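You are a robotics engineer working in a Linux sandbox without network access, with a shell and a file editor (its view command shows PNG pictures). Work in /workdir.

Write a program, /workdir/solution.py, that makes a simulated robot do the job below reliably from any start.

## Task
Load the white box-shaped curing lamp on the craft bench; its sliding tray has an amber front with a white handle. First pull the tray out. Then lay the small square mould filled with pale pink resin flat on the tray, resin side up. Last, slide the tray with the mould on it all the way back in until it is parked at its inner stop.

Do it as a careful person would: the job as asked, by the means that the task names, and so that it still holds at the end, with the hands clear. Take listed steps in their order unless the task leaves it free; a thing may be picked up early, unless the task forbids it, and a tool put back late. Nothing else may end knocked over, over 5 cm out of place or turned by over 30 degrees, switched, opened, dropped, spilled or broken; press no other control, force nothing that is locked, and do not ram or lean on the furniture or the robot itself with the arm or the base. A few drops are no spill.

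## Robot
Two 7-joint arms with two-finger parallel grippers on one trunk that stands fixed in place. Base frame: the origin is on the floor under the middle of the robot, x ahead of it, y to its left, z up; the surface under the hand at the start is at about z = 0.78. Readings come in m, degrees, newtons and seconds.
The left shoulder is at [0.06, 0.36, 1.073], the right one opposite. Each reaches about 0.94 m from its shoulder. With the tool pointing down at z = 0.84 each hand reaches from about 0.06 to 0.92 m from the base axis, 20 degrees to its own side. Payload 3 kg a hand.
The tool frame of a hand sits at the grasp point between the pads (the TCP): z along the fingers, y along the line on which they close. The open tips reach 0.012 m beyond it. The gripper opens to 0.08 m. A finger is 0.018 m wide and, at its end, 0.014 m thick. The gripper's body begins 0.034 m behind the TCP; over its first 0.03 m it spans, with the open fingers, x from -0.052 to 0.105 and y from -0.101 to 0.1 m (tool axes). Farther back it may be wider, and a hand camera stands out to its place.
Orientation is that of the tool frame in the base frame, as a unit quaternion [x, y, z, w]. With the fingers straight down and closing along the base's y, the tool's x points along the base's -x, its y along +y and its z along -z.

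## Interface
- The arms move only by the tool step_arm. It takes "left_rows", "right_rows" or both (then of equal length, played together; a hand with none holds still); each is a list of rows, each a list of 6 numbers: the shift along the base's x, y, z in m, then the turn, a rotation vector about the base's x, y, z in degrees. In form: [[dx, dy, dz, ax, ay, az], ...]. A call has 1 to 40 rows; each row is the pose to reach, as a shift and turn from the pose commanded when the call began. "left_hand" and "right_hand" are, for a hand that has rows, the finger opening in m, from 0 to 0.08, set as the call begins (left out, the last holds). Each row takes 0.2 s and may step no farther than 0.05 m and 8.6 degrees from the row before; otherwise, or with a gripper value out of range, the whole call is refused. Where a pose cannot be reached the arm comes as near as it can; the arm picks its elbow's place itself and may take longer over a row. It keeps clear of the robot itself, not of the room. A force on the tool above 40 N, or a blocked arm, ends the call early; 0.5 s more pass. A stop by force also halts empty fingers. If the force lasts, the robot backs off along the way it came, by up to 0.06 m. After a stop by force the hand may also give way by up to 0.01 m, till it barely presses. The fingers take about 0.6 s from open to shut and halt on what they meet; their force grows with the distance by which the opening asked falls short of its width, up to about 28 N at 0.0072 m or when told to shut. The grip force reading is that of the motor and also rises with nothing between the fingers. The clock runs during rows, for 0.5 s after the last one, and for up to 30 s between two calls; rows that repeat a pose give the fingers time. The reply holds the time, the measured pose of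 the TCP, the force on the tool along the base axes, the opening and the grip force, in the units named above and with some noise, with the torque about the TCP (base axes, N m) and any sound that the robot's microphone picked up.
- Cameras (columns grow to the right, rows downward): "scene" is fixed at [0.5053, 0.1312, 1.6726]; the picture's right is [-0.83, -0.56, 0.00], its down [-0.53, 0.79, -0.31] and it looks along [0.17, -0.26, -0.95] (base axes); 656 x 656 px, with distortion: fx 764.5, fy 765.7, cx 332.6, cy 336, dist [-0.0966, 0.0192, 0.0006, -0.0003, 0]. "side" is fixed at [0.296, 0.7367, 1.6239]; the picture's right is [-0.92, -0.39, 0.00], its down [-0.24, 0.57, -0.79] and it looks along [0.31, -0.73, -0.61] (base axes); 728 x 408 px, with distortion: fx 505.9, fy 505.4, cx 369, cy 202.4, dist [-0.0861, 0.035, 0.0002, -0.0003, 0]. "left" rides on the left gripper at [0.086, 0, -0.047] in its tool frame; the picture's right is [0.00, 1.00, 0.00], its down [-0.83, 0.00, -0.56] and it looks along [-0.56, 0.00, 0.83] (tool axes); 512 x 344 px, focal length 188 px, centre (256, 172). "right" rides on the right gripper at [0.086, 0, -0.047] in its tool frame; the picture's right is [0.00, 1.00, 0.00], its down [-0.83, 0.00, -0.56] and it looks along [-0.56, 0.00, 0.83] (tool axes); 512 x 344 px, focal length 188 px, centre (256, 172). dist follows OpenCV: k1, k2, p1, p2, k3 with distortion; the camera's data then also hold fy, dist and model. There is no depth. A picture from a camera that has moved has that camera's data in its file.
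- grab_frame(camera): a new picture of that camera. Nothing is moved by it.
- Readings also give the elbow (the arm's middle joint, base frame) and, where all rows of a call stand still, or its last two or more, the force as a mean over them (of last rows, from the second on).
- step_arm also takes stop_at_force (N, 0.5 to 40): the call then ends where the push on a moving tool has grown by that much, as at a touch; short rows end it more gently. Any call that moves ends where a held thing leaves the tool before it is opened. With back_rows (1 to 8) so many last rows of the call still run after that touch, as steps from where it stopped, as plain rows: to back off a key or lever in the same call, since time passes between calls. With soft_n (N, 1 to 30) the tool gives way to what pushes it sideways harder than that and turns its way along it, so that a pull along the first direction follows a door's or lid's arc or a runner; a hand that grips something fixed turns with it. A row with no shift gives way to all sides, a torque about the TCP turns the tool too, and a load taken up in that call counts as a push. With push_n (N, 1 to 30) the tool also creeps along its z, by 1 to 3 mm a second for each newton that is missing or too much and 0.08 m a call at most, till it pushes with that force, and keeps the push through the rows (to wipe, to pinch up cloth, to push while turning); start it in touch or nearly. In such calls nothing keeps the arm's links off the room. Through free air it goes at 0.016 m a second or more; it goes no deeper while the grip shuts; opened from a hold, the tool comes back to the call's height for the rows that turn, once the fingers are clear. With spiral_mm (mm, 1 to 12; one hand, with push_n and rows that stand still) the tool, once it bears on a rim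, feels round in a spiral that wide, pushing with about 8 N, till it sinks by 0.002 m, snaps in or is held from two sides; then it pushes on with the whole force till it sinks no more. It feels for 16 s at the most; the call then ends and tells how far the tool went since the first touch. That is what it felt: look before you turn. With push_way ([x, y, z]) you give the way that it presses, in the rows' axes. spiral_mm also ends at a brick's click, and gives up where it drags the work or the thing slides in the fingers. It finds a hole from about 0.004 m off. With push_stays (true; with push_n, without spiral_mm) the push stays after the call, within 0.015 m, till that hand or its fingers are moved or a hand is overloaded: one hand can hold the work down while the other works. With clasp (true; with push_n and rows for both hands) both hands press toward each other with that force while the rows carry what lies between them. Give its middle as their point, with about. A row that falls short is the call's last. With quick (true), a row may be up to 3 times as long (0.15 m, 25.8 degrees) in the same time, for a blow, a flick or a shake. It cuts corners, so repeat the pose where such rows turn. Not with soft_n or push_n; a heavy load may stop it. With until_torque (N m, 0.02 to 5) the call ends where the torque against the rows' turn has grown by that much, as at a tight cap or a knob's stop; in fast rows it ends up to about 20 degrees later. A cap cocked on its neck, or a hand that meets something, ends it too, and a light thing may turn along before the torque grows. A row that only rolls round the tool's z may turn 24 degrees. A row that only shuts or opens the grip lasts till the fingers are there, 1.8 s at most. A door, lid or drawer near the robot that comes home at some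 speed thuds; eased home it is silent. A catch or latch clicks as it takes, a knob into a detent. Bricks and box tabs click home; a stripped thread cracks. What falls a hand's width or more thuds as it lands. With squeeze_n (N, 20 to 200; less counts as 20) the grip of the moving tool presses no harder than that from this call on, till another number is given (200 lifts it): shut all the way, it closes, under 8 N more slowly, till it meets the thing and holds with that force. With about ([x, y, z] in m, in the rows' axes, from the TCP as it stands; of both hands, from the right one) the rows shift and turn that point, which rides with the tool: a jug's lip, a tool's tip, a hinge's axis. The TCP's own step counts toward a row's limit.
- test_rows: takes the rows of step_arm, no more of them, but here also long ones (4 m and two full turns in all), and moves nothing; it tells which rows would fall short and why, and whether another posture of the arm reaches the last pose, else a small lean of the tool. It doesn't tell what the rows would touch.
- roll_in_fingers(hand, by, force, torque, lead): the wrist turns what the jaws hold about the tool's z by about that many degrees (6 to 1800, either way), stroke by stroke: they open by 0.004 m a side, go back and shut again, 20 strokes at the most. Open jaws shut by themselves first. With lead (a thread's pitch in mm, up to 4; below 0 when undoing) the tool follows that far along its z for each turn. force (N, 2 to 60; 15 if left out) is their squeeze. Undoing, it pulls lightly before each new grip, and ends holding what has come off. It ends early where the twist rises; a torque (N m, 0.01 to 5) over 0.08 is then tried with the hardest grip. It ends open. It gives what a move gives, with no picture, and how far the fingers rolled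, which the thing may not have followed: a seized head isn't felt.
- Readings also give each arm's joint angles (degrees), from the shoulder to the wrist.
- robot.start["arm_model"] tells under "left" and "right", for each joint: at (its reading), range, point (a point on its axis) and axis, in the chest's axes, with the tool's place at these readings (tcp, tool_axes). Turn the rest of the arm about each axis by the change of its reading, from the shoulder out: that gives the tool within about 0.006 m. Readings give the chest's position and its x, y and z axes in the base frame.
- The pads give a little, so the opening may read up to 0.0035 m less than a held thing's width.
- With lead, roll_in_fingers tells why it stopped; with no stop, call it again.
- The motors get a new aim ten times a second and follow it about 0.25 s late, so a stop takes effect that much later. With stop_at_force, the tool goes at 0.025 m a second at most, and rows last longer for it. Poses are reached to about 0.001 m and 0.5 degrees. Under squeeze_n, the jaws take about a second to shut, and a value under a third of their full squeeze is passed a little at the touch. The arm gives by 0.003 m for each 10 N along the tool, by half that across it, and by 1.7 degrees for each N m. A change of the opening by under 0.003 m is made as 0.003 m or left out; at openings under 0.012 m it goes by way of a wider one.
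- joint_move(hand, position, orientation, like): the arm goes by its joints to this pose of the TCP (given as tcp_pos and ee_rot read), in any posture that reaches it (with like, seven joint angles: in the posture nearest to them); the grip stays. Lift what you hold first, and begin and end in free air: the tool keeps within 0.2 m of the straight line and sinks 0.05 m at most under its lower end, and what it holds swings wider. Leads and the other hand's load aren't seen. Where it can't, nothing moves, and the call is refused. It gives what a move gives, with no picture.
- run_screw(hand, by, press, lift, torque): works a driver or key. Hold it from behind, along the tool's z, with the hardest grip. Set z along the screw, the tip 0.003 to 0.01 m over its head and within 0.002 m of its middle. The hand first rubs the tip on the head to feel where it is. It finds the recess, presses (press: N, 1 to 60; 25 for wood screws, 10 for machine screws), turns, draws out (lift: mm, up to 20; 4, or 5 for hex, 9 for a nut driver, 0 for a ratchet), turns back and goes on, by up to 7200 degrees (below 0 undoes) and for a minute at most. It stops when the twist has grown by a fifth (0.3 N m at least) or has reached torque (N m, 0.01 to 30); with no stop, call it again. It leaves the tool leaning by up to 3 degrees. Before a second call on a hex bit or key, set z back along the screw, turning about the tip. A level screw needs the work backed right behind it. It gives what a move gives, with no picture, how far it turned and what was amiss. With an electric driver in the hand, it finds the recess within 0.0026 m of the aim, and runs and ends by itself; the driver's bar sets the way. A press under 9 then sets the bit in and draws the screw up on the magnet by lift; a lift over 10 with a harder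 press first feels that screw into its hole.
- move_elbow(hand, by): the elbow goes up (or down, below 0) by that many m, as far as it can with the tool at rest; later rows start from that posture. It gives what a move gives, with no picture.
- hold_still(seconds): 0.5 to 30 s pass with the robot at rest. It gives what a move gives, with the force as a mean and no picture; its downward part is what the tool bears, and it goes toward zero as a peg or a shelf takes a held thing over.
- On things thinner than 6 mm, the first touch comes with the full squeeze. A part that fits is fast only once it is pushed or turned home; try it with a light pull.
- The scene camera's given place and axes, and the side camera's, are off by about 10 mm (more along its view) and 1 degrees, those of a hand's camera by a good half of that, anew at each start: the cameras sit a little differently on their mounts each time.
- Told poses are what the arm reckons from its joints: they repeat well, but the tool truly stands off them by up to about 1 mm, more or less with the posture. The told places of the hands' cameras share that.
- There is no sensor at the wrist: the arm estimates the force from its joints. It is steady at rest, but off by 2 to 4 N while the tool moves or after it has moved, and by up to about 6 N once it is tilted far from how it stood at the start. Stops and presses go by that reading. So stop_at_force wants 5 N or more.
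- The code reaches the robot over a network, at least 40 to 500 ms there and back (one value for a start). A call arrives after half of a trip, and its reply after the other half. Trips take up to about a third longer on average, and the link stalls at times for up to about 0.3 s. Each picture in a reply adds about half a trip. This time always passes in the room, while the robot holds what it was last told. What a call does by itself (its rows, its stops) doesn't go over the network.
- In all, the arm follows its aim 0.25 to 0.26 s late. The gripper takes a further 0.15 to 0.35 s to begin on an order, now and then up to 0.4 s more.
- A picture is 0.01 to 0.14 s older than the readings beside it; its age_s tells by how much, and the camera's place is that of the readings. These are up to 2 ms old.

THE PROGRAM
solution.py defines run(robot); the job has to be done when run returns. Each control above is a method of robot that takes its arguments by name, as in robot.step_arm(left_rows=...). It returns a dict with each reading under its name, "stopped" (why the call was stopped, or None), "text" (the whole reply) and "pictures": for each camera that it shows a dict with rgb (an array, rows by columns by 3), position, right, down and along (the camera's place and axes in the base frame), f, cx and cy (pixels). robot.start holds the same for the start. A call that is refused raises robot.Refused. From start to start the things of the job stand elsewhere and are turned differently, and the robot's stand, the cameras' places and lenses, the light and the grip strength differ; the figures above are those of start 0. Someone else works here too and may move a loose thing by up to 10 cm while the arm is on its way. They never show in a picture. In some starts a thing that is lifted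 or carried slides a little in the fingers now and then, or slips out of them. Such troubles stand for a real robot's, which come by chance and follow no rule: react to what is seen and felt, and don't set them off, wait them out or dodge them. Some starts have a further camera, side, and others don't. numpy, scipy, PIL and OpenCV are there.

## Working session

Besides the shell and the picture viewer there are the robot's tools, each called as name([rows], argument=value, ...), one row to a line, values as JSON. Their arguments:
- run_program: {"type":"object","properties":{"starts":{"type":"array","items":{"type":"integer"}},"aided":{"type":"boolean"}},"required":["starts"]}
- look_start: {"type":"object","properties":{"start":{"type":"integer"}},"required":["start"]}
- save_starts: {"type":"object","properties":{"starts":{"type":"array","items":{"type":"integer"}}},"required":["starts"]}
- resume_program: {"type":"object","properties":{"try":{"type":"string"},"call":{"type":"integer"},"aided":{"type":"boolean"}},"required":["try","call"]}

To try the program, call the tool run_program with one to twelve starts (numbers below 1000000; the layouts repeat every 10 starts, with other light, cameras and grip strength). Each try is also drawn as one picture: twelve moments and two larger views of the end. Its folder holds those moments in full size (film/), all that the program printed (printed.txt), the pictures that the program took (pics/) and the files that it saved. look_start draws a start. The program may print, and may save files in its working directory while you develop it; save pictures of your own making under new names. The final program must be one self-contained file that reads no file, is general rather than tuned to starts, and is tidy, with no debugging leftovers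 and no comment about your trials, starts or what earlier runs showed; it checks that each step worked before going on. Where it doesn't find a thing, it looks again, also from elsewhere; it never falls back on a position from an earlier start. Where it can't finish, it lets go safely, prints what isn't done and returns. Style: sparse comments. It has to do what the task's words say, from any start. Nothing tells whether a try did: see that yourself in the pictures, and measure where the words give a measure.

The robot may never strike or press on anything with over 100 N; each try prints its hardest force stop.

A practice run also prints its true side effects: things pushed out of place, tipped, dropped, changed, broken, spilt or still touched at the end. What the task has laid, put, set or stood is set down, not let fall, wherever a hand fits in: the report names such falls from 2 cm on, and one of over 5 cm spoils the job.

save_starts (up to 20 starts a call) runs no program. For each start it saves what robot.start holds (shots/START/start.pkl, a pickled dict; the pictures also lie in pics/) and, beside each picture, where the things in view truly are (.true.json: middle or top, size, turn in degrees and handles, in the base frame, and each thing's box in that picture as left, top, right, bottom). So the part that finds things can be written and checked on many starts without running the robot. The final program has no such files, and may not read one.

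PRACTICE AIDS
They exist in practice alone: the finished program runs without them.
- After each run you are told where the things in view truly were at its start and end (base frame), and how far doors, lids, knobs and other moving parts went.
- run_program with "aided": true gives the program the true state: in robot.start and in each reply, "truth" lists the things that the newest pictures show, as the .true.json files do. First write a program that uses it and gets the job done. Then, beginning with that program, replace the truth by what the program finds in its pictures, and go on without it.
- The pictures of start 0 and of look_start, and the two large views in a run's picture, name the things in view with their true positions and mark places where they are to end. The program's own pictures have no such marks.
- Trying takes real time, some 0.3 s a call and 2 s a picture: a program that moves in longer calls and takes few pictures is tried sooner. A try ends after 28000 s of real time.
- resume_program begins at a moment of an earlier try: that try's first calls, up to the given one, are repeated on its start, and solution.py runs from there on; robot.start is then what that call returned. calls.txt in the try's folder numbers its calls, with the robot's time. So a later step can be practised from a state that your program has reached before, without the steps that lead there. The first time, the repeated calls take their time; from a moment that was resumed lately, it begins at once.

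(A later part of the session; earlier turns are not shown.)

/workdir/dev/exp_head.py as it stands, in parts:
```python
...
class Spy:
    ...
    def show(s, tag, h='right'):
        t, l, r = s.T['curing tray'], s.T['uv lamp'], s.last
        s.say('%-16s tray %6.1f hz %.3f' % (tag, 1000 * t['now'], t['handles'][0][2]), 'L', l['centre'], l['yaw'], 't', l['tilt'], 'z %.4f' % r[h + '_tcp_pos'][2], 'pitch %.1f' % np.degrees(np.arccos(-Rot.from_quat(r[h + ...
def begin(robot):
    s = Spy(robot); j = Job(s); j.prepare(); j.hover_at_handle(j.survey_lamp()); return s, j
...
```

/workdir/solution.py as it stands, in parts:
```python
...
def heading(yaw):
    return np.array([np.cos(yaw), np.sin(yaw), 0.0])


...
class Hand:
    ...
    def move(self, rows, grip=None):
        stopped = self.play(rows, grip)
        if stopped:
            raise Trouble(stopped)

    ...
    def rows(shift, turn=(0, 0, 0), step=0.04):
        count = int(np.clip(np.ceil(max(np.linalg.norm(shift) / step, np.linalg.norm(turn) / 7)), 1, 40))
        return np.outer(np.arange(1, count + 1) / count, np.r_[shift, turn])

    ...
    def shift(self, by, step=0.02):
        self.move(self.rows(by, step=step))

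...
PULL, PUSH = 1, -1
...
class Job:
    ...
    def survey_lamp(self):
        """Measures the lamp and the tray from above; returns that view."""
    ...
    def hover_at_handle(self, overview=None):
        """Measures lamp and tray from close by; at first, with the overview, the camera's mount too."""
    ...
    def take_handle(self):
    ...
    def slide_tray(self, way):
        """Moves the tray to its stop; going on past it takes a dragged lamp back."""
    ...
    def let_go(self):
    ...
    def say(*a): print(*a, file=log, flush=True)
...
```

```bash
cd /workdir; grep -v -E "shot|test" runs/013_start5/log.txt | sed -E 's/M\[[^]]*\] [-0-9.]+ t[0-9]+ //' | cut -c1-170 | awk 'NR>=0' | head -150
```

```text
3.1 prepare [0.4503, 0.4195, 1.0799] F [1.0, -1.2, 0.1] g 0.0799 T0.0 [0.831, -0.05, 0.81]  
6.3 prepare [0.5501, -0.2493, 1.0197] F [-0.8, -0.6, -0.7] g 0.0799 T0.0 [0.831, -0.05, 0.81]  
9.8 prepare [0.5495, -0.1507, 1.0203] F [1.2, 1.0, 0.0] g 0.0799 T0.0 [0.831, -0.05, 0.81]  
11.6 survey_lamp [0.7273, -0.0521, 0.9411] F [0.5, 2.3, 0.3] g 0.0799 T0.0 [0.831, -0.05, 0.81] L[0.935, -0.05, 0.822] -90.0 t0 
  > survey_lamp  H [ 0.8321 -0.0497  0.8109] yaw -0.23 open -0.1 drag 0.0 x 0 mount [ 7.8 -4.7 14.1  0.1 -0.1 -0.1]
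13.3 hover_at_handle [0.8024, -0.0498, 0.8503] F [2.2, 1.9, 0.1] g 0.0799 T0.0 [0.831, -0.05, 0.81] L[0.935, -0.05, 0.822] -90.0 t0 
  > hover_at_handle  H [ 0.8316 -0.0501  0.8109] yaw -0.27 open 0.1 drag 0.0 x 0 mount [ 7.5 -4.3 13.8  0.2  0.1 -0. ]
15.2 take_handle [0.8355, -0.0495, 0.8146] F [0.7, 1.2, 0.6] g 0.0799 T0.0 [0.831, -0.05, 0.81] L[0.935, -0.05, 0.822] -90.0 t0 
16.0 take_handle [0.8359, -0.0502, 0.8144] F [-0.3, 1.6, 0.4] g 0.0799 T0.0 [0.831, -0.05, 0.81] L[0.935, -0.05, 0.822] -90.0 t0 
18.0 grip [0.8358, -0.0504, 0.8143] F [0.1, 1.2, 0.6] g 0.0594 T0.0 [0.831, -0.051, 0.81] L[0.935, -0.051, 0.822] -90.0 t0 
20.2 stroke [0.8358, -0.0503, 0.8142] F [-3.9, -0.6, 11.5] g 0.0594 T-0.0 [0.831, -0.051, 0.81] L[0.935, -0.051, 0.822] -90.0 t0 
  > follow_lamp  H [ 0.8318 -0.0509  0.8109] yaw -0.10 open 0.0 drag 0.0 x 0 mount 
21.6 stroke [0.8305, -0.0504, 0.814] F [5.9, 1.8, 10.2] g 0.0594 T0.0052 [0.826, -0.051, 0.81] L[0.935, -0.051, 0.822] -90.0 t0 
  > follow_lamp  H [ 0.8265 -0.0506  0.8109] yaw -0.17 open 5.2 drag -0.1 x 0 mount 
23.2 stroke [0.8185, -0.0504, 0.8138] F [4.4, 0.2, 9.1] g 0.0594 T0.0172 [0.814, -0.051, 0.81] L[0.935, -0.051, 0.822] -90.0 t0 
  > follow_lamp  H [ 0.8145 -0.0504  0.8109] yaw -0.34 open 17.4 drag -0.0 x 0 mount 
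25.0 stroke [0.8034, -0.0504, 0.8139] F [6.7, 0.4, 9.6] g 0.0594 T0.0322 [0.799, -0.051, 0.81] L[0.935, -0.051, 0.822] -90.0 t0 
  > follow_lamp  H [ 0.7994 -0.049   0.8109] yaw -0.17 open 31.9 drag -0.2 x 0 mount 
27.1 stroke [0.7888, -0.0505, 0.814] F [7.0, 2.1, 9.9] g 0.0591 T0.0464 [0.784, -0.051, 0.81] L[0.935, -0.051, 0.822] -90.0 t0 
  > follow_lamp  H [ 0.7848 -0.0499  0.8109] yaw -0.25 open 45.9 drag 0.4 x 0 mount 
29.2 stroke [0.7731, -0.0503, 0.814] F [3.1, 1.0, 7.6] g 0.0591 T0.0614 [0.769, -0.051, 0.81] L[0.934, -0.051, 0.822] -90.0 t0 
  > follow_lamp  H [ 0.7691 -0.0506  0.8109] yaw -0.29 open 61.0 drag 1.0 x 0 mount 
31.2 stroke [0.7577, -0.05, 0.8141] F [7.5, 2.6, 5.3] g 0.0591 T0.0765 [0.753, -0.051, 0.81] L[0.934, -0.051, 0.822] -90.0 t0 
  > follow_lamp  H [ 0.7537 -0.0506  0.8109] yaw -0.30 open 76.7 drag 1.6 x 0 mount 
33.2 stroke [0.7423, -0.0498, 0.8135] F [7.6, 2.6, 4.8] g 0.0591 T0.091 [0.738, -0.05, 0.81] L[0.933, -0.052, 0.822] -90.0 t0 
  > follow_lamp  H [ 0.7383 -0.0507  0.8109] yaw -0.31 open 91.3 drag 1.3 x 0 mount 
35.1 stroke [0.7275, -0.0498, 0.8133] F [4.3, 2.4, 4.5] g 0.0591 T0.1057 [0.723, -0.05, 0.81] L[0.933, -0.052, 0.822] -90.0 t0 
  > follow_lamp  H [ 0.7235 -0.0508  0.8109] yaw -0.31 open 106.0 drag 2.1 x 0 mount 
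36.3 stroke [0.7224, -0.0498, 0.8132] F [5.8, 2.9, 4.5] g 0.0591 T0.1101 [0.718, -0.05, 0.81] L[0.932, -0.052, 0.822] -90.0 t0 
  > follow_lamp  H [ 0.7184 -0.0508  0.8109] yaw -0.31 open 110.6 drag 2.3 x 0 mount 
39.5 stroke [0.7187, -0.0496, 0.8134] F [5.7, 1.8, 1.9] g 0.0591 T0.113 [0.714, -0.05, 0.81] L[0.931, -0.052, 0.822] -90.0 t0 
40.5 slide_tray [0.7182, -0.0498, 0.8134] F [4.5, 3.3, 0.5] g 0.0591 T0.1133 [0.714, -0.05, 0.81] L[0.931, -0.052, 0.822] -90.0 t0 
43.0 grip [0.7182, -0.0498, 0.8134] F [1.0, 1.2, -0.9] g 0.0799 T0.1133 [0.714, -0.05, 0.81] L[0.931, -0.052, 0.822] -90.0 t0 
44.2 let_go [0.6862, -0.0502, 0.8528] F [3.5, 1.3, -0.2] g 0.0799 T0.1133 [0.714, -0.05, 0.81] L[0.931, -0.052, 0.822] -90.0 t0 
45.2 rise_to [0.686, -0.0503, 0.8809] F [2.0, 1.3, 0.0] g 0.0799 T0.1133 [0.714, -0.05, 0.81] L[0.931, -0.052, 0.822] -90.0 t0 
46.2 survey_lamp [0.7133, -0.0502, 0.9411] F [1.1, 1.5, -0.3] g 0.0799 T0.1133 [0.714, -0.05, 0.81] L[0.931, -0.052, 0.822] -90.0 t0 
  > survey_lamp  H [ 0.7138 -0.0495  0.8109] yaw -0.79 open 114.7 drag 2.7 x 0 mount [ 7.5 -4.3 13.8  0.2  0.1 -0. ]
47.9 hover_at_handle [0.684, -0.0499, 0.8508] F [0.0, 0.8, -0.2] g 0.0799 T0.1133 [0.714, -0.05, 0.81] L[0.931, -0.052, 0.822] -90.0 t0 
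  > hover_at_handle  H [ 0.7144 -0.0499  0.8109] yaw -0.64 open 113.4 drag 3.9 x 0 mount [ 7.5 -4.3 13.8  0.2  0.1 -0. ]
49.5 rise_to [0.6841, -0.05, 0.9112] F [1.1, 0.8, -0.7] g 0.0799 T0.1133 [0.714, -0.05, 0.81] L[0.931, -0.052, 0.822] -90.0 t0 
51.0 find_mould [0.5576, -0.0969, 0.9507] F [0.5, 1.0, -0.9] g 0.0799 T0.1133 [0.714, -0.05, 0.81] L[0.931, -0.052, 0.822] -90.0 t0 
  > measure_mould (array([ 0.6054, -0.101 ,  0.7809, -0.5527]), True)
  > plan_grasp Grasp(tilt=20, yaw=np.float64(-0.5526643676754954), lead=0.0050000000000000044)
53.1 pick_mould [0.568, -0.0773, 0.8674] F [-0.6, 1.4, 0.0] g 0.0799 T0.1133 [0.714, -0.05, 0.81] L[0.931, -0.052, 0.822] -90.0 t0 
  > measure_mould (array([ 0.605 , -0.1008,  0.7809, -0.5526]), True)
54.2 pick_mould [0.6087, -0.1028, 0.8278] F [-0.3, 0.9, -1.3] g 0.0799 T0.1133 [0.714, -0.05, 0.81] L[0.931, -0.052, 0.822] -90.0 t0 
  > measure_mould (array([ 0.6049, -0.1009,  0.7809, -0.555 ]), True)
55.8 pick_mould [0.6096, -0.1044, 0.8109] F [1.5, 0.7, -0.9] g 0.068 T0.1133 [0.714, -0.05, 0.81] L[0.931, -0.052, 0.822] -90.0 t0 
57.8 lower_to [0.6086, -0.1032, 0.7974] F [-0.2, 0.7, 0.3] g 0.068 T0.1133 [0.714, -0.05, 0.81] L[0.931, -0.052, 0.822] -90.0 t0 
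60.1 grip [0.6087, -0.1031, 0.7975] F [-1.0, 0.4, 0.6] g 0.0469 T0.1133 [0.714, -0.05, 0.81] L[0.931, -0.052, 0.822] -90.0 t0 
61.3 rise_to [0.6086, -0.1029, 0.8166] F [0.2, -0.3, -2.1] g 0.0469 T0.1133 [0.714, -0.05, 0.81] L[0.931, -0.052, 0.822] -90.0 t0 
63.0 carry [0.6597, -0.0494, 0.8181] F [-0.1, 1.2, 0.3] g 0.0469 T0.1133 [0.714, -0.05, 0.81] L[0.931, -0.052, 0.822] -90.0 t0 
66.6 carry [0.8157, -0.0505, 0.8192] F [1.6, 0.5, -0.6] g 0.0469 T0.1133 [0.714, -0.05, 0.81] L[0.931, -0.052, 0.822] -90.0 t0 
68.6 lower_to [0.8153, -0.0509, 0.8063] F [0.1, 0.2, 2.8] g 0.0469 T0.1133 [0.714, -0.05, 0.81] L[0.931, -0.052, 0.822] -90.0 t0 
70.6 grip [0.8156, -0.0508, 0.8055] F [1.3, 1.3, 0.7] g 0.0677 T0.1133 [0.714, -0.05, 0.81] L[0.931, -0.052, 0.822] -90.0 t0 
72.0 let_go [0.8155, -0.0505, 0.866] F [0.3, 1.0, -0.9] g 0.0677 T0.1133 [0.714, -0.05, 0.81] L[0.931, -0.052, 0.822] -90.0 t0 
72.8 rise_to [0.8153, -0.051, 0.8805] F [-0.6, 2.0, 0.0] g 0.0677 T0.1133 [0.714, -0.05, 0.81] L[0.931, -0.052, 0.822] -90.0 t0 
74.3 survey_lamp [0.712, -0.0493, 0.9415] F [1.6, 3.0, 0.6] g 0.0799 T0.1133 [0.714, -0.05, 0.81] L[0.931, -0.052, 0.822] -90.0 t0 
  > survey_lamp  H [ 0.716  -0.0497  0.8109] yaw -0.68 open 112.0 drag 3.9 x 0 mount [ 7.5 -4.3 13.8  0.2  0.1 -0. ]
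76.0 hover_at_handle [0.6863, -0.0493, 0.8515] F [1.7, 1.6, 0.3] g 0.0799 T0.1133 [0.714, -0.05, 0.81] L[0.931, -0.052, 0.822] -90.0 t0 
  > hover_at_handle  H [ 0.7145 -0.0499  0.8109] yaw -0.67 open 113.3 drag 3.9 x 0 mount [ 7.5 -4.3 13.8  0.2  0.1 -0. ]
  > measure_mould (array([ 0.8116, -0.0516,  0.7899, -0.0132]), True)
  > mould_on_tray [ 0.8116 -0.0516  0.7899 -0.0132]
78.0 take_handle [0.7182, -0.0497, 0.8134] F [1.2, 1.8, -0.3] g 0.0799 T0.1133 [0.714, -0.05, 0.81] L[0.931, -0.052, 0.822] -90.0 t0 
78.8 take_handle [0.7188, -0.0504, 0.8152] F [1.9, 1.1, -0.7] g 0.0799 T0.1133 [0.714, -0.05, 0.81] L[0.931, -0.052, 0.822] -90.0 t0 
80.8 grip [0.7186, -0.0504, 0.8153] F [0.5, -0.4, -0.1] g 0.0591 T0.1133 [0.714, -0.051, 0.81] L[0.931, -0.052, 0.822] -90.0 t0 
82.6 stroke [0.7184, -0.0503, 0.8131] F [-0.1, 0.3, 3.5] g 0.0591 T0.1132 [0.713, -0.051, 0.807] L[0.93, -0.052, 0.823] -90.0 t1 
  > measure_mould (array([ 0.8107, -0.0518,  0.7899, -0.0009]), True)
  > mould_on_tray [ 0.8107 -0.0518  0.7899 -0.0009]
  > follow_lamp  H [ 0.7144 -0.0498  0.8109] yaw -0.66 open 113.2 drag 3.9 x 0 mount 
84.0 stroke [0.7258, -0.049, 0.8133] F [-2.2, 1.3, 5.0] g 0.0591 T0.1131 [0.721, -0.049, 0.807] L[0.938, -0.052, 0.823] -91.0 t1 
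  > measure_mould (array([ 0.8181, -0.0509,  0.7899, -0.0225]), True)
  > mould_on_tray [ 0.8181 -0.0509  0.7899 -0.0225]
  > follow_lamp  H [ 0.7218 -0.05    0.8109] yaw -0.66 open 113.0 drag 4.1 x 0 mount 
85.1 stroke [0.7257, -0.049, 0.8128] F [-1.9, 2.6, 5.4] g 0.0591 T0.1131 [0.721, -0.049, 0.806] L[0.937, -0.052, 0.824] -91.0 t2 
86.3 stroke [0.7335, -0.0494, 0.8118] F [-1.6, 1.9, 6.1] g 0.0591 T0.113 [0.729, -0.05, 0.805] L[0.945, -0.053, 0.824] -91.0 t2 
  > measure_mould (array([ 0.8256, -0.0515,  0.7899, -0.0146]), True)
  > mould_on_tray [ 0.8256 -0.0515  0.7899 -0.0146]
  > follow_lamp  H [ 0.7295 -0.0507  0.8109] yaw -0.68 open 113.0 drag -3.0 x 1 mount 
87.3 stroke [0.7342, -0.0494, 0.8111] F [-2.0, 1.7, 6.0] g 0.0591 T0.1128 [0.729, -0.05, 0.804] L[0.946, -0.053, 0.825] -91.0 t2 
88.5 stroke [0.7417, -0.0496, 0.8113] F [-2.5, 1.0, 5.0] g 0.0591 T0.1125 [0.737, -0.05, 0.805] L[0.953, -0.054, 0.824] -91.0 t2 
  > measure_mould (array([ 0.8337, -0.0519,  0.7899, -0.0244]), True)
  > mould_on_tray [ 0.8337 -0.0519  0.7899 -0.0244]
  > follow_lamp  H [ 0.7377 -0.0511  0.8109] yaw -0.70 open 112.5 drag -10.8 x 2 mount 
89.6 stroke [0.7423, -0.0492, 0.8109] F [-4.4, -0.3, 5.5] g 0.0591 T0.1124 [0.737, -0.05, 0.804] L[0.953, -0.054, 0.825] -91.0 t2 
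91.6 slide_tray [0.7431, -0.0498, 0.8161] F [-0.3, 1.7, 3.8] g 0.0591 T0.1124 [0.738, -0.05, 0.81] L[0.955, -0.054, 0.822] -91.0 t0 
94.0 grip [0.7431, -0.0499, 0.8161] F [0.5, 0.5, -0.4] g 0.0799 T0.1123 [0.738, -0.051, 0.81] L[0.955, -0.054, 0.822] -91.0 t0 
95.2 let_go [0.7131, -0.0504, 0.8543] F [1.1, 1.8, 1.0] g 0.0799 T0.1123 [0.738, -0.051, 0.81] L[0.955, -0.054, 0.822] -91.0 t0 
96.0 hover_at_handle [0.7074, -0.0502, 0.8503] F [2.4, 0.9, 0.5] g 0.0799 T0.1123 [0.738, -0.051, 0.81] L[0.955, -0.054, 0.822] -91.0 t0 
  > hover_at_handle  H [ 0.7386 -0.0502  0.8109] yaw -1.03 open 112.5 drag -19.4 x 3 mount [ 7.5 -4.3 13.8  0.2  0.1 -0. ]
97.4 rise_to [0.7072, -0.0506, 0.8811] F [1.0, 2.1, 0.7] g 0.0799 T0.1123 [0.738, -0.051, 0.81] L[0.955, -0.054, 0.822] -91.0 t0 
98.4 survey_lamp [0.7354, -0.0502, 0.9411] F [1.4, 1.7, -1.1] g 0.0799 T0.1123 [0.738, -0.051, 0.81] L[0.955, -0.054, 0.822] -91.0 t0 
  > survey_lamp  H [ 0.7375 -0.0495  0.8109] yaw -1.22 open 114.4 drag -19.4 x 3 mount [ 7.5 -4.3 13.8  0.2  0.1 -0. ]
100.2 hover_at_handle [0.7071, -0.0486, 0.8508] F [3.1, 2.2, 0.2] g 0.0799 T0.1123 [0.738, -0.051, 0.81] L[0.955, -0.054, 0.822] -91.0 t0 
  > hover_at_handle  H [ 0.7385 -0.0502  0.8109] yaw -1.04 open 112.4 drag -19.4 x 3 mount [ 7.5 -4.3 13.8  0.2  0.1 -0. ]
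  > measure_mould (array([ 0.8357, -0.0524,  0.7899, -0.0118]), True)
  > mould_on_tray [ 0.8357 -0.0524  0.7899 -0.0118]
102.2 take_handle [0.7429, -0.0497, 0.8152] F [-0.7, 2.5, 0.2] g 0.0799 T0.1123 [0.738, -0.051, 0.81] L[0.955, -0.054, 0.822] -91.0 t0 
103.1 take_handle [0.7424, -0.0512, 0.8147] F [1.6, 2.2, 0.5] g 0.0799 T0.1123 [0.738, -0.051, 0.81] L[0.955, -0.054, 0.822] -91.0 t0 
103.9 take_handle [0.7428, -0.0498, 0.814] F [1.7, 2.7, 0.7] g 0.0799 T0.1123 [0.738, -0.051, 0.81] L[0.955, -0.054, 0.822] -91.0 t0 
105.7 grip [0.7427, -0.0499, 0.8141] F [1.6, 3.3, 0.8] g 0.0591 T0.1123 [0.738, -0.051, 0.81] L[0.955, -0.054, 0.822] -91.0 t0 
107.7 stroke [0.7425, -0.0491, 0.8119] F [-0.7, 1.4, 4.2] g 0.0591 T0.1123 [0.738, -0.05, 0.806] L[0.954, -0.054, 0.824] -91.0 t1 
  > follow_lamp  H [ 0.7385 -0.0501  0.8109] yaw -1.03 open 112.5 drag -19.4 x 3 mount 
116.5 stroke [0.7225, -0.0494, 0.8111] F [3.7, 2.0, 4.4] g 0.0591 T0.1126 [0.718, -0.05, 0.807] L[0.934, -0.058, 0.823] -92.0 t1 
118.1 slide_tray [0.7213, -0.0501, 0.8131] F [3.5, 1.6, -0.4] g 0.0591 T0.1127 [0.717, -0.05, 0.81] L[0.934, -0.058, 0.822] -92.0 t0 
120.1 grip [0.7207, -0.0492, 0.8133] F [1.3, 0.5, -0.6] g 0.0799 T0.1127 [0.717, -0.05, 0.81] L[0.934, -0.058, 0.822] -92.0 t0 
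121.3 let_go [0.6907, -0.0491, 0.8534] F [1.9, 1.1, -0.7] g 0.0799 T0.1127 [0.717, -0.05, 0.81] L[0.934, -0.058, 0.822] -92.0 t0 
122.1 hover_at_handle [0.687, -0.0493, 0.8508] F [-0.1, 1.4, 1.0] g 0.0799 T0.1127 [0.717, -0.05, 0.81] L[0.934, -0.058, 0.822] -92.0 t0 
  > hover_at_handle  H [ 0.7172 -0.0497  0.8109] yaw -2.12 open 112.8 drag 1.6 x 4 mount [ 7.5 -4.3 13.8  0.2  0.1 -0. ]
123.3 rise_to [0.6865, -0.0486, 0.881] F [1.7, 1.3, 0.0] g 0.0799 T0.1127 [0.717, -0.05, 0.81] L[0.934, -0.058, 0.822] -92.0 t0 
124.3 survey_lamp [0.7138, -0.0496, 0.9403] F [1.5, 1.0, -0.2] g 0.0799 T0.1127 [0.717, -0.05, 0.81] L[0.934, -0.058, 0.822] -92.0 t0 
  > survey_lamp  H [ 0.7184 -0.0497  0.8109] yaw -2.30 open 112.8 drag 1.6 x 4 mount [ 7.5 -4.3 13.8  0.2  0.1 -0. ]
126.1 hover_at_handle [0.6883, -0.0491, 0.851] F [2.2, 2.0, -0.4] g 0.0799 T0.1127 [0.717, -0.05, 0.81] L[0.934, -0.058, 0.822] -92.0 t0 
  > hover_at_handle  H [ 0.717  -0.05    0.8109] yaw -2.15 open 112.6 drag 1.6 x 4 mount [ 7.5 -4.3 13.8  0.2  0.1 -0. ]
  > measure_mould (array([ 0.814 , -0.054 ,  0.7899, -0.0351]), True)
  > mould_on_tray [ 0.814  -0.054   0.7899 -0.0351]
128.0 take_handle [0.7209, -0.05, 0.8159] F [2.4, 2.0, 0.8] g 0.0799 T0.1127 [0.717, -0.05, 0.81] L[0.934, -0.058, 0.822] -92.0 t0 
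128.8 take_handle [0.7209, -0.0504, 0.8142] F [1.5, 2.6, 0.0] g 0.0799 T0.1127 [0.717, -0.05, 0.81] L[0.934, -0.058, 0.822] -92.0 t0 
129.6 take_handle [0.7213, -0.0495, 0.8145] F [1.4, 1.9, -0.3] g 0.0799 T0.1127 [0.717, -0.05, 0.81] L[0.934, -0.058, 0.822] -92.0 t0 
131.6 grip [0.7215, -0.0497, 0.8148] F [1.4, 3.4, -0.1] g 0.0591 T0.1127 [0.717, -0.051, 0.81] L[0.934, -0.058, 0.822] -92.0 t0 
134.2 stroke [0.7215, -0.0493, 0.8104] F [-0.5, 3.0, 7.4] g 0.0591 T0.1126 [0.717, -0.05, 0.804] L[0.932, -0.058, 0.825] -92.0 t2 
  > measure_mould (array([ 0.8134, -0.0531,  0.7899, -0.0463]), True)
  > mould_on_tray [ 0.8134 -0.0531  0.7899 -0.0463]
  > follow_lamp  H [ 0.7175 -0.05    0.8109] yaw -2.15 open 112.2 drag 1.6 x 4 mount 
135.6 stroke [0.7289, -0.0485, 0.8101] F [-3.2, 1.4, 8.3] g 0.0591 T0.1108 [0.724, -0.049, 0.804] L[0.938, -0.057, 0.825] -92.0 t2 
  > measure_mould (array([ 0.8212, -0.0527,  0.7899, -0.04  ]), True)
  > mould_on_tray [ 0.8212 -0.0527  0.7899 -0.04  ]
  > follow_lamp  H [ 0.7249 -0.0495  0.8109] yaw -2.13 open 111.2 drag 1.6 x 4 mount 
136.6 stroke [0.729, -0.0485, 0.8101] F [-2.4, 1.6, 7.7] g 0.0591 T0.1107 [0.724, -0.049, 0.804] L[0.938, -0.057, 0.825] -92.0 t2 
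137.8 stroke [0.7362, -0.0489, 0.8099] F [-3.9, 2.5, 9.7] g 0.0591 T0.1079 [0.731, -0.049, 0.804] L[0.942, -0.057, 0.825] -92.0 t2 
  > measure_mould (array([ 0.8282, -0.053 ,  0.7899, -0.0448]), True)
  > mould_on_tray [ 0.8282 -0.053   0.7899 -0.0448]
  > follow_lamp  H [ 0.7322 -0.0495  0.8109] yaw -2.12 open 108.0 drag -4.8 x 4 mount 
138.9 stroke [0.7362, -0.0489, 0.8099] F [-2.6, 3.4, 7.7] g 0.0591 T0.1078 [0.731, -0.049, 0.804] L[0.942, -0.057, 0.825] -92.0 t2 
140.1 stroke [0.7446, -0.0492, 0.8097] F [-1.9, 2.3, 6.3] g 0.0591 T0.1041 [0.74, -0.05, 0.804] L[0.947, -0.058, 0.825] -92.0 t3 
  > measure_mould (array([ 0.8371, -0.0537,  0.7899, -0.0469]), True)
  > mould_on_tray [ 0.8371 -0.0537  0.7899 -0.0469]
  > follow_lamp  H [ 0.7406 -0.0503  0.8109] yaw -2.13 open 104.2 drag -8.9 x 4 mount 
141.1 stroke [0.7446, -0.0492, 0.8097] F [-1.7, 2.4, 5.9] g 0.0591 T0.1041 [0.74, -0.05, 0.804] L[0.947, -0.058, 0.825] -92.0 t3 
143.5 slide_tray [0.7456, -0.0502, 0.8148] F [2.6, 5.2, 0.4] g 0.0591 T0.1041 [0.74, -0.051, 0.81] L[0.948, -0.058, 0.822] -92.0 t0 
145.5 grip [0.7456, -0.0511, 0.8138] F [1.5, 1.7, 0.5] g 0.0799 T0.104 [0.741, -0.051, 0.81] L[0.948, -0.058, 0.822] -92.0 t0 
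146.7 let_go [0.7148, -0.0498, 0.8537] F [1.2, 2.0, 0.0] g 0.0799 T0.104 [0.741, -0.051, 0.81] L[0.948, -0.058, 0.822] -92.0 t0 
147.5 hover_at_handle [0.7112, -0.0489, 0.8507] F [1.1, 1.2, 0.0] g 0.0799 T0.104 [0.741, -0.051, 0.81] L[0.948, -0.058, 0.822] -92.0 t0 
  > hover_at_handle  H [ 0.7411 -0.0501  0.8109] yaw -2.28 open 104.0 drag -13.9 x 4 mount [ 7.5 -4.3 13.8  0.2  0.1 -0. ]
148.8 rise_to [0.7112, -0.0492, 0.8809] F [1.0, 1.2, -0.8] g 0.0799 T0.104 [0.741, -0.051, 0.81] L[0.948, -0.058, 0.822] -92.0 t0 
149.8 survey_lamp [0.7285, -0.0496, 0.9411] F [2.4, 2.3, -0.8] g 0.0799 T0.104 [0.741, -0.051, 0.81] L[0.948, -0.058, 0.822] -92.0 t0 
  > survey_lamp  H [ 0.7396 -0.0493  0.8109] yaw -2.46 open 106.2 drag -13.9 x 4 mount [ 7.5 -4.3 13.8  0.2  0.1 -0. ]
151.4 hover_at_handle [0.7102, -0.0483, 0.8511] F [1.6, 0.6, 0.4] g 0.0799 T0.104 [0.741, -0.051, 0.81] L[0.948, -0.058, 0.822] -92.0 t0 
  > hover_at_handle  H [ 0.7411 -0.0503  0.8109] yaw -2.27 open 104.0 drag -13.9 x 4 mount [ 7.5 -4.3 13.8  0.2  0.1 -0. ]
  > measure_mould (array([ 0.8384, -0.0545,  0.7899, -0.0316]), True)
```

```bash
cd /workdir; for d in 013_start5 012_start5 011_start5; do echo == $d; grep -E " (stroke|slide_tray|take_handle) " runs/$d/log.txt | sed -E 's/M\[[^]]*\] [-0-9.]+ t[0-9]+ //' | cut -c1-150 | awk -v d=$d '(d=="013_start5" && $1>150) || (d!="013_start5" && $1>70)' | head -42; done
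```

```text
== 013_start5
153.4 take_handle [0.7453, -0.0494, 0.8145] F [1.4, 2.0, 1.4] g 0.0799 T0.104 [0.741, -0.051, 0.81] L[0.948, -0.058, 0.822] -92.0 t0 
154.3 take_handle [0.7446, -0.0509, 0.8145] F [0.2, 1.5, 0.2] g 0.0799 T0.104 [0.741, -0.051, 0.81] L[0.948, -0.058, 0.822] -92.0 t0 
155.1 take_handle [0.7454, -0.0504, 0.8152] F [-0.3, 1.7, -0.2] g 0.0799 T0.104 [0.741, -0.051, 0.81] L[0.948, -0.058, 0.822] -92.0 t0 
159.5 stroke [0.7449, -0.05, 0.8119] F [-1.0, 0.9, 6.3] g 0.0591 T0.1039 [0.74, -0.051, 0.805] L[0.947, -0.058, 0.824] -92.0 t2 
160.9 stroke [0.7397, -0.0499, 0.8112] F [5.3, 2.4, 6.2] g 0.0591 T0.104 [0.735, -0.051, 0.804] L[0.942, -0.058, 0.825] -92.0 t2 
161.9 stroke [0.7397, -0.0499, 0.8113] F [5.0, 2.3, 6.2] g 0.0591 T0.104 [0.735, -0.051, 0.804] L[0.942, -0.058, 0.825] -92.0 t2 
163.1 stroke [0.7335, -0.0502, 0.811] F [4.6, 1.7, 5.7] g 0.0591 T0.1041 [0.729, -0.051, 0.804] L[0.936, -0.06, 0.825] -92.0 t2 
170.7 stroke [0.7197, -0.0498, 0.8109] F [5.4, 2.2, 4.7] g 0.0587 T0.1044 [0.716, -0.05, 0.804] L[0.923, -0.061, 0.825] -93.0 t2 
172.5 slide_tray [0.7195, -0.0494, 0.8157] F [4.3, 2.8, 3.6] g 0.0587 T0.1044 [0.715, -0.05, 0.81] L[0.924, -0.061, 0.822] -93.0 t0 
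182.5 take_handle [0.72, -0.0511, 0.8148] F [0.7, 2.4, 1.3] g 0.0799 T0.1045 [0.715, -0.05, 0.81] L[0.924, -0.061, 0.822] -93.0 t0 
183.3 take_handle [0.7195, -0.0505, 0.8144] F [0.3, 2.0, 0.4] g 0.0799 T0.1045 [0.715, -0.05, 0.81] L[0.924, -0.061, 0.822] -93.0 t0 
187.9 stroke [0.7198, -0.0487, 0.8098] F [0.8, 2.9, 10.0] g 0.0591 T0.1044 [0.715, -0.049, 0.804] L[0.922, -0.061, 0.825] -93.0 t3 
189.3 stroke [0.7268, -0.0484, 0.8094] F [-2.5, 1.6, 9.0] g 0.0591 T0.1033 [0.722, -0.049, 0.804] L[0.928, -0.061, 0.825] -93.0 t3 
190.4 stroke [0.7269, -0.0484, 0.8094] F [-2.4, 1.5, 8.7] g 0.0591 T0.1032 [0.722, -0.049, 0.804] L[0.928, -0.061, 0.825] -93.0 t3 
191.6 stroke [0.7344, -0.0486, 0.8093] F [-2.5, 2.4, 10.1] g 0.0591 T0.1022 [0.729, -0.049, 0.804] L[0.935, -0.061, 0.825] -93.0 t3 
192.6 stroke [0.7344, -0.0486, 0.8093] F [-2.2, 2.3, 9.8] g 0.0591 T0.1022 [0.73, -0.049, 0.804] L[0.935, -0.061, 0.825] -93.0 t3 
193.8 stroke [0.7424, -0.0488, 0.8093] F [-3.6, 1.3, 10.0] g 0.0591 T0.0944 [0.737, -0.049, 0.804] L[0.935, -0.061, 0.825] -93.0 t3 
195.7 stroke [0.7542, -0.0497, 0.8092] F [-4.3, 1.1, 11.6] g 0.0591 T0.0824 [0.749, -0.05, 0.804] L[0.934, -0.061, 0.826] -93.0 t3 
197.7 stroke [0.7694, -0.0505, 0.8089] F [-4.7, 1.5, 10.3] g 0.0591 T0.0669 [0.765, -0.051, 0.804] L[0.934, -0.061, 0.827] -93.0 t4 
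199.5 stroke [0.7843, -0.0514, 0.8097] F [-4.0, 1.6, 10.5] g 0.0591 T0.0515 [0.78, -0.052, 0.804] L[0.934, -0.061, 0.827] -93.0 t4 
201.3 stroke [0.8006, -0.0525, 0.8118] F [-2.4, 1.5, 15.4] g 0.0591 T0.0362 [0.796, -0.053, 0.807] L[0.935, -0.061, 0.825] -93.0 t3 
203.1 stroke [0.8162, -0.0534, 0.8139] F [-3.4, 0.7, 17.3] g 0.0591 T0.0219 [0.811, -0.054, 0.81] L[0.937, -0.061, 0.822] -93.0 t0 
204.9 stroke [0.8312, -0.0543, 0.8139] F [-3.8, 1.1, 15.7] g 0.0591 T0.007 [0.826, -0.055, 0.81] L[0.937, -0.061, 0.822] -93.0 t0 
210.5 stroke [0.8394, -0.0543, 0.8137] F [-6.3, 2.2, 17.2] g 0.0591 T-0.0 [0.835, -0.055, 0.81] L[0.938, -0.061, 0.822] -94.0 t0 
213.1 slide_tray [0.8394, -0.0545, 0.8138] F [-1.1, 4.2, 3.1] g 0.0591 T-0.0 [0.834, -0.055, 0.81] L[0.938, -0.061, 0.822] -94.0 t0 
== 012_start5
88.4 take_handle [0.7238, -0.0482, 0.8153] F [1.1, 0.9, 0.9] g 0.0799 T0.1109 [0.719, -0.049, 0.81] L[0.934, -0.05, 0.822] -90.0 t0 
91.8 stroke [0.7238, -0.0481, 0.8158] F [1.6, 0.7, 5.3] g 0.0591 T0.1109 [0.719, -0.049, 0.809] L[0.934, -0.05, 0.822] -90.0 t0 
93.2 stroke [0.7304, -0.0478, 0.8147] F [-1.9, -0.5, 6.9] g 0.0591 T0.1046 [0.725, -0.049, 0.808] L[0.934, -0.05, 0.823] -90.0 t1 
95.0 stroke [0.7424, -0.0479, 0.8152] F [-3.7, -0.5, 7.9] g 0.0591 T0.0924 [0.738, -0.049, 0.809] L[0.934, -0.05, 0.822] -90.0 t1 
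97.0 stroke [0.7575, -0.0481, 0.8152] F [-4.0, -0.8, 8.4] g 0.0591 T0.0773 [0.753, -0.049, 0.809] L[0.934, -0.05, 0.822] -90.0 t1 
99.0 stroke [0.773, -0.0484, 0.8155] F [-3.3, -0.3, 9.4] g 0.0591 T0.062 [0.768, -0.049, 0.809] L[0.934, -0.05, 0.822] -90.0 t0 
101.0 stroke [0.7879, -0.0484, 0.816] F [-4.1, -1.4, 12.1] g 0.0591 T0.0473 [0.783, -0.049, 0.81] L[0.934, -0.05, 0.822] -90.0 t0 
103.0 stroke [0.8034, -0.0484, 0.8163] F [-3.0, -2.4, 12.6] g 0.0591 T0.0317 [0.799, -0.049, 0.81] L[0.934, -0.05, 0.822] -90.0 t0 
104.8 stroke [0.818, -0.0487, 0.8161] F [-2.1, -0.9, 12.8] g 0.0591 T0.0171 [0.813, -0.049, 0.81] L[0.934, -0.05, 0.822] -90.0 t0 
106.6 stroke [0.8302, -0.0488, 0.8163] F [-3.8, -1.5, 11.7] g 0.0591 T0.005 [0.825, -0.049, 0.81] L[0.934, -0.05, 0.822] -90.0 t0 
110.8 stroke [0.8361, -0.0483, 0.8156] F [-7.5, -3.0, 12.0] g 0.0591 T-0.0 [0.831, -0.049, 0.81] L[0.935, -0.05, 0.822] -91.0 t0  heard: thud
112.6 slide_tray [0.8362, -0.0483, 0.8157] F [-3.1, -0.1, 2.4] g 0.0591 T-0.0 [0.831, -0.049, 0.81] L[0.935, -0.05, 0.822] -91.0 t0 
== 011_start5
78.9 slide_tray [0.7189, -0.0482, 0.8151] F [1.8, 1.7, 0.0] g 0.0799 T0.1132 [0.715, -0.049, 0.81] L[0.932, -0.051, 0.822] -91.0 t0 
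82.5 stroke [0.7191, -0.0486, 0.8154] F [-0.4, -0.3, 3.8] g 0.0591 T0.1132 [0.715, -0.049, 0.81] L[0.932, -0.052, 0.822] -91.0 t0 
84.3 stroke [0.7326, -0.0485, 0.815] F [-3.6, 0.0, 5.8] g 0.0591 T0.0997 [0.728, -0.049, 0.809] L[0.932, -0.052, 0.822] -91.0 t0 
86.3 stroke [0.7482, -0.0485, 0.8148] F [-2.5, -0.4, 7.9] g 0.0591 T0.0841 [0.744, -0.049, 0.809] L[0.932, -0.052, 0.822] -91.0 t1 
88.3 stroke [0.7638, -0.0489, 0.8154] F [-4.0, -2.3, 8.8] g 0.0591 T0.0688 [0.759, -0.049, 0.81] L[0.932, -0.052, 0.822] -91.0 t0 
90.3 stroke [0.7783, -0.0489, 0.8155] F [-2.2, -2.5, 9.2] g 0.0591 T0.0542 [0.774, -0.05, 0.81] L[0.932, -0.052, 0.822] -91.0 t0 
92.3 stroke [0.7937, -0.0489, 0.8154] F [-2.9, -2.2, 11.5] g 0.0591 T0.0389 [0.789, -0.05, 0.81] L[0.932, -0.052, 0.822] -91.0 t0 
94.3 stroke [0.8089, -0.0493, 0.8156] F [-3.1, -0.5, 12.0] g 0.0591 T0.0239 [0.805, -0.05, 0.81] L[0.932, -0.052, 0.822] -91.0 t0 
96.1 stroke [0.8246, -0.0494, 0.8155] F [-2.2, -2.9, 11.9] g 0.0591 T0.0083 [0.82, -0.05, 0.81] L[0.932, -0.052, 0.822] -91.0 t0 
97.5 stroke [0.8301, -0.0497, 0.8155] F [-3.3, -1.3, 12.6] g 0.0591 T0.0026 [0.826, -0.05, 0.81] L[0.932, -0.052, 0.822] -91.0 t0 
100.1 stroke [0.8327, -0.0496, 0.8155] F [-6.9, -1.8, 11.6] g 0.0591 T-0.0 [0.828, -0.05, 0.81] L[0.932, -0.052, 0.822] -91.0 t0 
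```

```bash
cd /workdir; for d in 013_start28 012_start28 010_start28; do echo == $d; grep -E " (stroke|slide_tray|take_handle) " runs/$d/log.txt | sed -E 's/M\[[^]]*\] [-0-9.]+ t[0-9]+ //' | cut -c1-150 | awk -v d=$d '$1>66' | head -22; done; cat dev/exp.sh; cat dev/exp_head.py
```

```text
== 013_start28
93.5 take_handle [0.7672, -0.0484, 0.8157] F [-1.0, -2.6, -1.0] g 0.0795 T0.1137 [0.764, -0.049, 0.81] L[0.982, -0.051, 0.822] -91.0 t0 
94.4 take_handle [0.7699, -0.0493, 0.8151] F [-0.4, -1.5, 1.0] g 0.0795 T0.1137 [0.764, -0.049, 0.81] L[0.982, -0.051, 0.822] -91.0 t0 
98.8 stroke [0.7697, -0.0492, 0.813] F [-3.0, -2.8, 4.5] g 0.0588 T0.1137 [0.764, -0.048, 0.806] L[0.981, -0.051, 0.824] -91.0 t1 
100.6 stroke [0.7766, -0.0496, 0.813] F [-6.2, -3.1, 5.6] g 0.0588 T0.1068 [0.771, -0.048, 0.806] L[0.981, -0.051, 0.824] -91.0 t2 
103.0 stroke [0.7887, -0.0494, 0.8129] F [-6.9, -4.4, 6.1] g 0.0588 T0.0945 [0.783, -0.048, 0.806] L[0.981, -0.051, 0.824] -91.0 t2 
105.5 stroke [0.8037, -0.0498, 0.813] F [-6.7, -4.3, 8.6] g 0.0588 T0.0795 [0.798, -0.049, 0.806] L[0.981, -0.051, 0.824] -91.0 t2 
108.1 stroke [0.8191, -0.05, 0.8134] F [-6.9, -4.8, 9.2] g 0.0588 T0.064 [0.813, -0.049, 0.807] L[0.981, -0.051, 0.824] -91.0 t2 
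110.3 stroke [0.8345, -0.0502, 0.8153] F [-4.3, -5.2, 11.2] g 0.0588 T0.0492 [0.829, -0.049, 0.809] L[0.982, -0.051, 0.823] -91.0 t1 
112.5 stroke [0.8496, -0.0505, 0.8161] F [-5.9, -3.9, 14.1] g 0.0588 T0.0345 [0.844, -0.049, 0.81] L[0.982, -0.051, 0.822] -91.0 t0 
114.7 stroke [0.8645, -0.0506, 0.8159] F [-6.4, -4.3, 13.7] g 0.0588 T0.0196 [0.859, -0.049, 0.81] L[0.982, -0.051, 0.822] -91.0 t0 
116.9 stroke [0.8793, -0.051, 0.816] F [-5.8, -4.1, 11.9] g 0.0588 T0.0049 [0.874, -0.05, 0.81] L[0.982, -0.051, 0.822] -91.0 t0 
121.7 stroke [0.8859, -0.0502, 0.816] F [-9.7, -3.3, 12.9] g 0.0588 T-0.0 [0.88, -0.049, 0.81] L[0.984, -0.051, 0.822] -91.0 t0  heard: thud
123.7 slide_tray [0.8859, -0.0502, 0.816] F [-6.0, -0.5, 4.7] g 0.0588 T-0.0 [0.88, -0.049, 0.81] L[0.984, -0.051, 0.822] -91.0 t0 
== 012_start28
106.8 take_handle [0.7673, -0.0492, 0.8148] F [-2.8, -2.7, -0.2] g 0.0795 T0.1147 [0.762, -0.048, 0.81] L[0.98, -0.051, 0.822] -91.0 t0 
110.8 stroke [0.7677, -0.0489, 0.8147] F [-2.2, -2.1, 5.8] g 0.0592 T0.1147 [0.762, -0.048, 0.809] L[0.98, -0.051, 0.822] -91.0 t0 
112.9 stroke [0.7746, -0.0475, 0.8137] F [-2.4, 0.1, 3.9] g 0.0588 T0.1145 [0.769, -0.046, 0.809] L[0.987, -0.052, 0.822] -92.0 t0 
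115.1 stroke [0.7866, -0.0481, 0.8137] F [-5.5, -2.1, 4.7] g 0.0588 T0.1141 [0.781, -0.047, 0.809] L[0.999, -0.055, 0.822] -92.0 t0 
126.7 take_handle [0.7862, -0.0492, 0.8143] F [-1.7, -2.0, -0.5] g 0.0799 T0.114 [0.781, -0.047, 0.81] L[0.999, -0.055, 0.822] -92.0 t0 
127.7 take_handle [0.7861, -0.0482, 0.8143] F [-1.7, -1.2, 0.7] g 0.0799 T0.114 [0.781, -0.047, 0.81] L[0.999, -0.055, 0.822] -92.0 t0 
131.7 stroke [0.7864, -0.0476, 0.8126] F [-2.3, -3.7, 5.9] g 0.0592 T0.114 [0.781, -0.046, 0.808] L[0.998, -0.055, 0.823] -92.0 t1 
133.5 stroke [0.7934, -0.0468, 0.8127] F [-5.6, -0.2, 5.6] g 0.0588 T0.1124 [0.788, -0.045, 0.809] L[1.004, -0.055, 0.822] -93.0 t0 
135.8 stroke [0.8052, -0.0472, 0.8128] F [-6.2, 0.1, 5.7] g 0.0588 T0.1059 [0.799, -0.046, 0.81] L[1.009, -0.055, 0.822] -93.0 t0 
137.3 stroke [0.8052, -0.0472, 0.8127] F [-5.4, -0.2, 5.2] g 0.0588 T0.1059 [0.8, -0.046, 0.81] L[1.009, -0.055, 0.822] -93.0 t0 
138.6 stroke [0.8132, -0.0473, 0.8126] F [-5.9, 0.0, 6.0] g 0.0588 T0.0983 [0.808, -0.046, 0.81] L[1.01, -0.055, 0.822] -93.0 t0 
140.8 stroke [0.825, -0.0479, 0.8125] F [-5.9, -0.1, 7.7] g 0.0588 T0.0875 [0.819, -0.046, 0.81] L[1.011, -0.055, 0.822] -93.0 t0 
143.4 stroke [0.8405, -0.0486, 0.8125] F [-5.2, 0.6, 7.3] g 0.0588 T0.0723 [0.835, -0.047, 0.81] L[1.011, -0.056, 0.822] -93.0 t0 
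145.8 stroke [0.8554, -0.0491, 0.8124] F [-6.6, -2.6, 7.6] g 0.0588 T0.0574 [0.85, -0.048, 0.81] L[1.011, -0.056, 0.822] -93.0 t0 
148.2 stroke [0.8707, -0.0499, 0.8124] F [-5.4, -2.7, 9.7] g 0.0588 T0.042 [0.865, -0.048, 0.81] L[1.011, -0.056, 0.822] -93.0 t0 
150.5 stroke [0.8862, -0.0508, 0.8123] F [-5.4, -2.6, 9.4] g 0.0588 T0.0267 [0.881, -0.049, 0.81] L[1.011, -0.056, 0.822] -93.0 t0 
152.5 stroke [0.8958, -0.0532, 0.8113] F [-1.2, -2.3, 6.9] g 0.0588 T0.0187 [0.89, -0.052, 0.81] L[1.013, -0.057, 0.822] -93.0 t0 
154.4 stroke [0.896, -0.0532, 0.8114] F [-3.5, -3.2, 9.0] g 0.0588 T0.0186 [0.89, -0.052, 0.81] L[1.013, -0.057, 0.822] -93.0 t0 
155.9 stroke [0.8962, -0.0533, 0.8113] F [0.2, -0.5, 6.5] g 0.0588 T0.0183 [0.89, -0.052, 0.81] L[1.013, -0.057, 0.822] -93.0 t0 
157.6 stroke [0.8956, -0.0538, 0.8113] F [-1.2, -0.3, 5.7] g 0.0588 T0.0182 [0.89, -0.053, 0.81] L[1.012, -0.058, 0.822] -92.0 t0 
159.2 stroke [0.8966, -0.0542, 0.8114] F [-2.8, 0.8, 5.8] g 0.0588 T0.0178 [0.891, -0.053, 0.81] L[1.013, -0.058, 0.822] -92.0 t0 
160.8 stroke [0.8966, -0.0547, 0.8113] F [-3.8, 0.7, 5.9] g 0.0588 T0.0177 [0.891, -0.053, 0.81] L[1.012, -0.058, 0.822] -92.0 t0 
== 010_start28
100.4 slide_tray [0.7693, -0.0495, 0.814] F [-1.0, -2.2, -0.7] g 0.0795 T0.1141 [0.764, -0.048, 0.81] L[0.982, -0.051, 0.822] -91.0 t0 
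104.4 stroke [0.7696, -0.0497, 0.815] F [-1.0, -2.8, 3.4] g 0.0592 T0.1141 [0.764, -0.049, 0.81] L[0.982, -0.051, 0.822] -91.0 t0 
106.4 stroke [0.7833, -0.049, 0.8139] F [-5.9, -3.1, 5.5] g 0.0592 T0.1008 [0.778, -0.048, 0.809] L[0.983, -0.051, 0.822] -91.0 t0 
108.7 stroke [0.7984, -0.0494, 0.8144] F [-6.6, -4.5, 7.1] g 0.0592 T0.0858 [0.793, -0.048, 0.81] L[0.983, -0.051, 0.822] -91.0 t0 
111.1 stroke [0.8133, -0.0496, 0.8145] F [-4.9, -3.4, 6.9] g 0.0592 T0.0712 [0.808, -0.048, 0.81] L[0.983, -0.051, 0.822] -91.0 t0 
113.6 stroke [0.8293, -0.0498, 0.8145] F [-6.0, -3.6, 8.8] g 0.0592 T0.0552 [0.824, -0.049, 0.81] L[0.983, -0.051, 0.822] -91.0 t0 
116.0 stroke [0.8444, -0.0501, 0.8145] F [-6.1, -3.1, 9.1] g 0.0592 T0.0399 [0.839, -0.049, 0.81] L[0.983, -0.051, 0.822] -91.0 t0 
118.5 stroke [0.8592, -0.0505, 0.8146] F [-6.0, -4.8, 9.6] g 0.0592 T0.025 [0.854, -0.049, 0.81] L[0.983, -0.051, 0.822] -91.0 t0 
120.7 stroke [0.8743, -0.0507, 0.8145] F [-6.4, -2.2, 9.0] g 0.0592 T0.0102 [0.869, -0.049, 0.81] L[0.983, -0.051, 0.822] -91.0 t0 
122.7 stroke [0.8812, -0.0509, 0.8143] F [-3.1, -1.7, 10.7] g 0.0592 T0.0033 [0.876, -0.05, 0.81] L[0.983, -0.051, 0.822] -91.0 t0 
125.0 stroke [0.8849, -0.051, 0.8143] F [-10.7, -3.4, 10.3] g 0.0588 T-0.0 [0.879, -0.049, 0.81] L[0.983, -0.051, 0.822] -91.0 t0  heard: thud
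126.6 stroke [0.8869, -0.0505, 0.8134] F [-9.7, -2.3, 9.9] g 0.0588 T-0.0 [0.881, -0.049, 0.81] L[0.985, -0.051, 0.822] -91.0 t0 
128.2 stroke [0.888, -0.05, 0.8135] F [-10.4, -3.6, 9.6] g 0.0588 T-0.0 [0.882, -0.049, 0.81] L[0.986, -0.051, 0.822] -92.0 t0 
129.8 stroke [0.8907, -0.0502, 0.8133] F [-10.4, -2.1, 9.7] g 0.0588 T-0.0 [0.885, -0.049, 0.81] L[0.989, -0.052, 0.822] -92.0 t0 
131.6 stroke [0.8923, -0.0503, 0.8131] F [-4.8, -1.3, 8.3] g 0.0588 T-0.0 [0.887, -0.049, 0.81] L[0.99, -0.052, 0.822] -91.0 t0 
133.6 slide_tray [0.8921, -0.0511, 0.8132] F [-2.9, 0.2, -0.3] g 0.0588 T0.0 [0.886, -0.05, 0.81] L[0.99, -0.052, 0.822] -91.0 t0 
#!/bin/bash
cd /workdir/dev; cat part1.py part2.py exp_head.py - > ../solution.py


import traceback
np.set_printoptions(precision=4, suppress=True, linewidth=200)
class Spy:
    def __init__(s, robot):
        s.r = robot; s.start = robot.start; s.Refused = robot.Refused; s.T = {}; s.note(robot.start); s.log = open('log.txt', 'w')
    def note(s, r):
        for t in r.get('truth') or []: s.T[t['name']] = t
        return r
    def step_arm(s, **k): s.last = s.note(s.r.step_arm(**k)); return s.last
    def test_rows(s, **k): return s.r.test_rows(**k)
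    def grab_frame(s, **k): return s.note(s.r.grab_frame(**k))
    def say(s, *a): print(*a, file=s.log, flush=True)
    def show(s, tag, h='right'):
        t, l, r = s.T['curing tray'], s.T['uv lamp'], s.last
        s.say('%-16s tray %6.1f hz %.3f' % (tag, 1000 * t['now'], t['handles'][0][2]), 'L', l['centre'], l['yaw'], 't', l['tilt'], 'z %.4f' % r[h + '_tcp_pos'][2], 'pitch %.1f' % np.degrees(np.arccos(-Rot.from_quat(r[h + '_ee_rot']).as_matrix()[2, 2])), 'F', r[h + '_force'], 'Ty', r[h + '_torque'][1], 'g', r[h + '_finger_gap'], r[h + '_finger_force'], r['stopped'] or '')
def begin(robot):
    s = Spy(robot); j = Job(s); j.prepare(); j.hover_at_handle(j.survey_lamp()); return s, j
def take(s, j, dx=0.004, dz=0.002, tilt=40):
    j.hand.go(j.at_handle([dx, 0, dz]), attitude(tilt, j.yaw), 0.01, 0.0007); j.holding = 'handle'; j.hand.grip(0.0, squeeze_n=200); s.show('grip')
```

```bash
cd /workdir; dev/exp.sh <<'E'
def run(robot):
    s, j = begin(robot); h = j.hand
    for name, depth, pre, dur, step, length in [
        ('A', 0.0031, 5, 0, 0.003, 0.03), ('B', 0.0052, 5, 0, 0.003, 0.03), ('C', 0.0035, 0, 8, 0.003, 0.03),
        ('D', 0.0035, 5, 0, 0.015, 0.03), ('E', 0.0035, 2, 8, 0.015, 0.03), ('F', 0.0035, 2, 6, 0.04, 0.03), ('G', 0.0, 0, 0, 0.04, 0.03)]:
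        j.dragged = j.extra_press = 0.0
        for _ in range(3):
            if j.opening > 0.109: break
            j.slide_tray(PULL); j.hover_at_handle(j.survey_lamp())
        j.take_handle(); s.say('==', name, depth, pre, dur, step); s.show('grip')
        ax = heading(j.yaw + np.pi / 2)
        h.move(h.rows([0, 0, -depth], pre * ax, 0.001)); s.show('press')
        more = 0.00046 / (0.025 + j.opening - length) - 0.00046 / (0.025 + j.opening) if depth else 0
        h.move(h.rows(length * j.inward - [0, 0, more], dur * ax, step)); s.show('push')
        h.shift([0, 0, depth + more - 0.001], 0.001); j.let_go(); s.show('free')
        j.home = None
        j.hover_at_handle(j.survey_lamp())
E
tail -5 solution.py
```

```text
        more = 0.00046 / (0.025 + j.opening - length) - 0.00046 / (0.025 + j.opening) if depth else 0
        h.move(h.rows(length * j.inward - [0, 0, more], dur * ax, step)); s.show('push')
        h.shift([0, 0, depth + more - 0.001], 0.001); j.let_go(); s.show('free')
        j.home = None
        j.hover_at_handle(j.survey_lamp())
```

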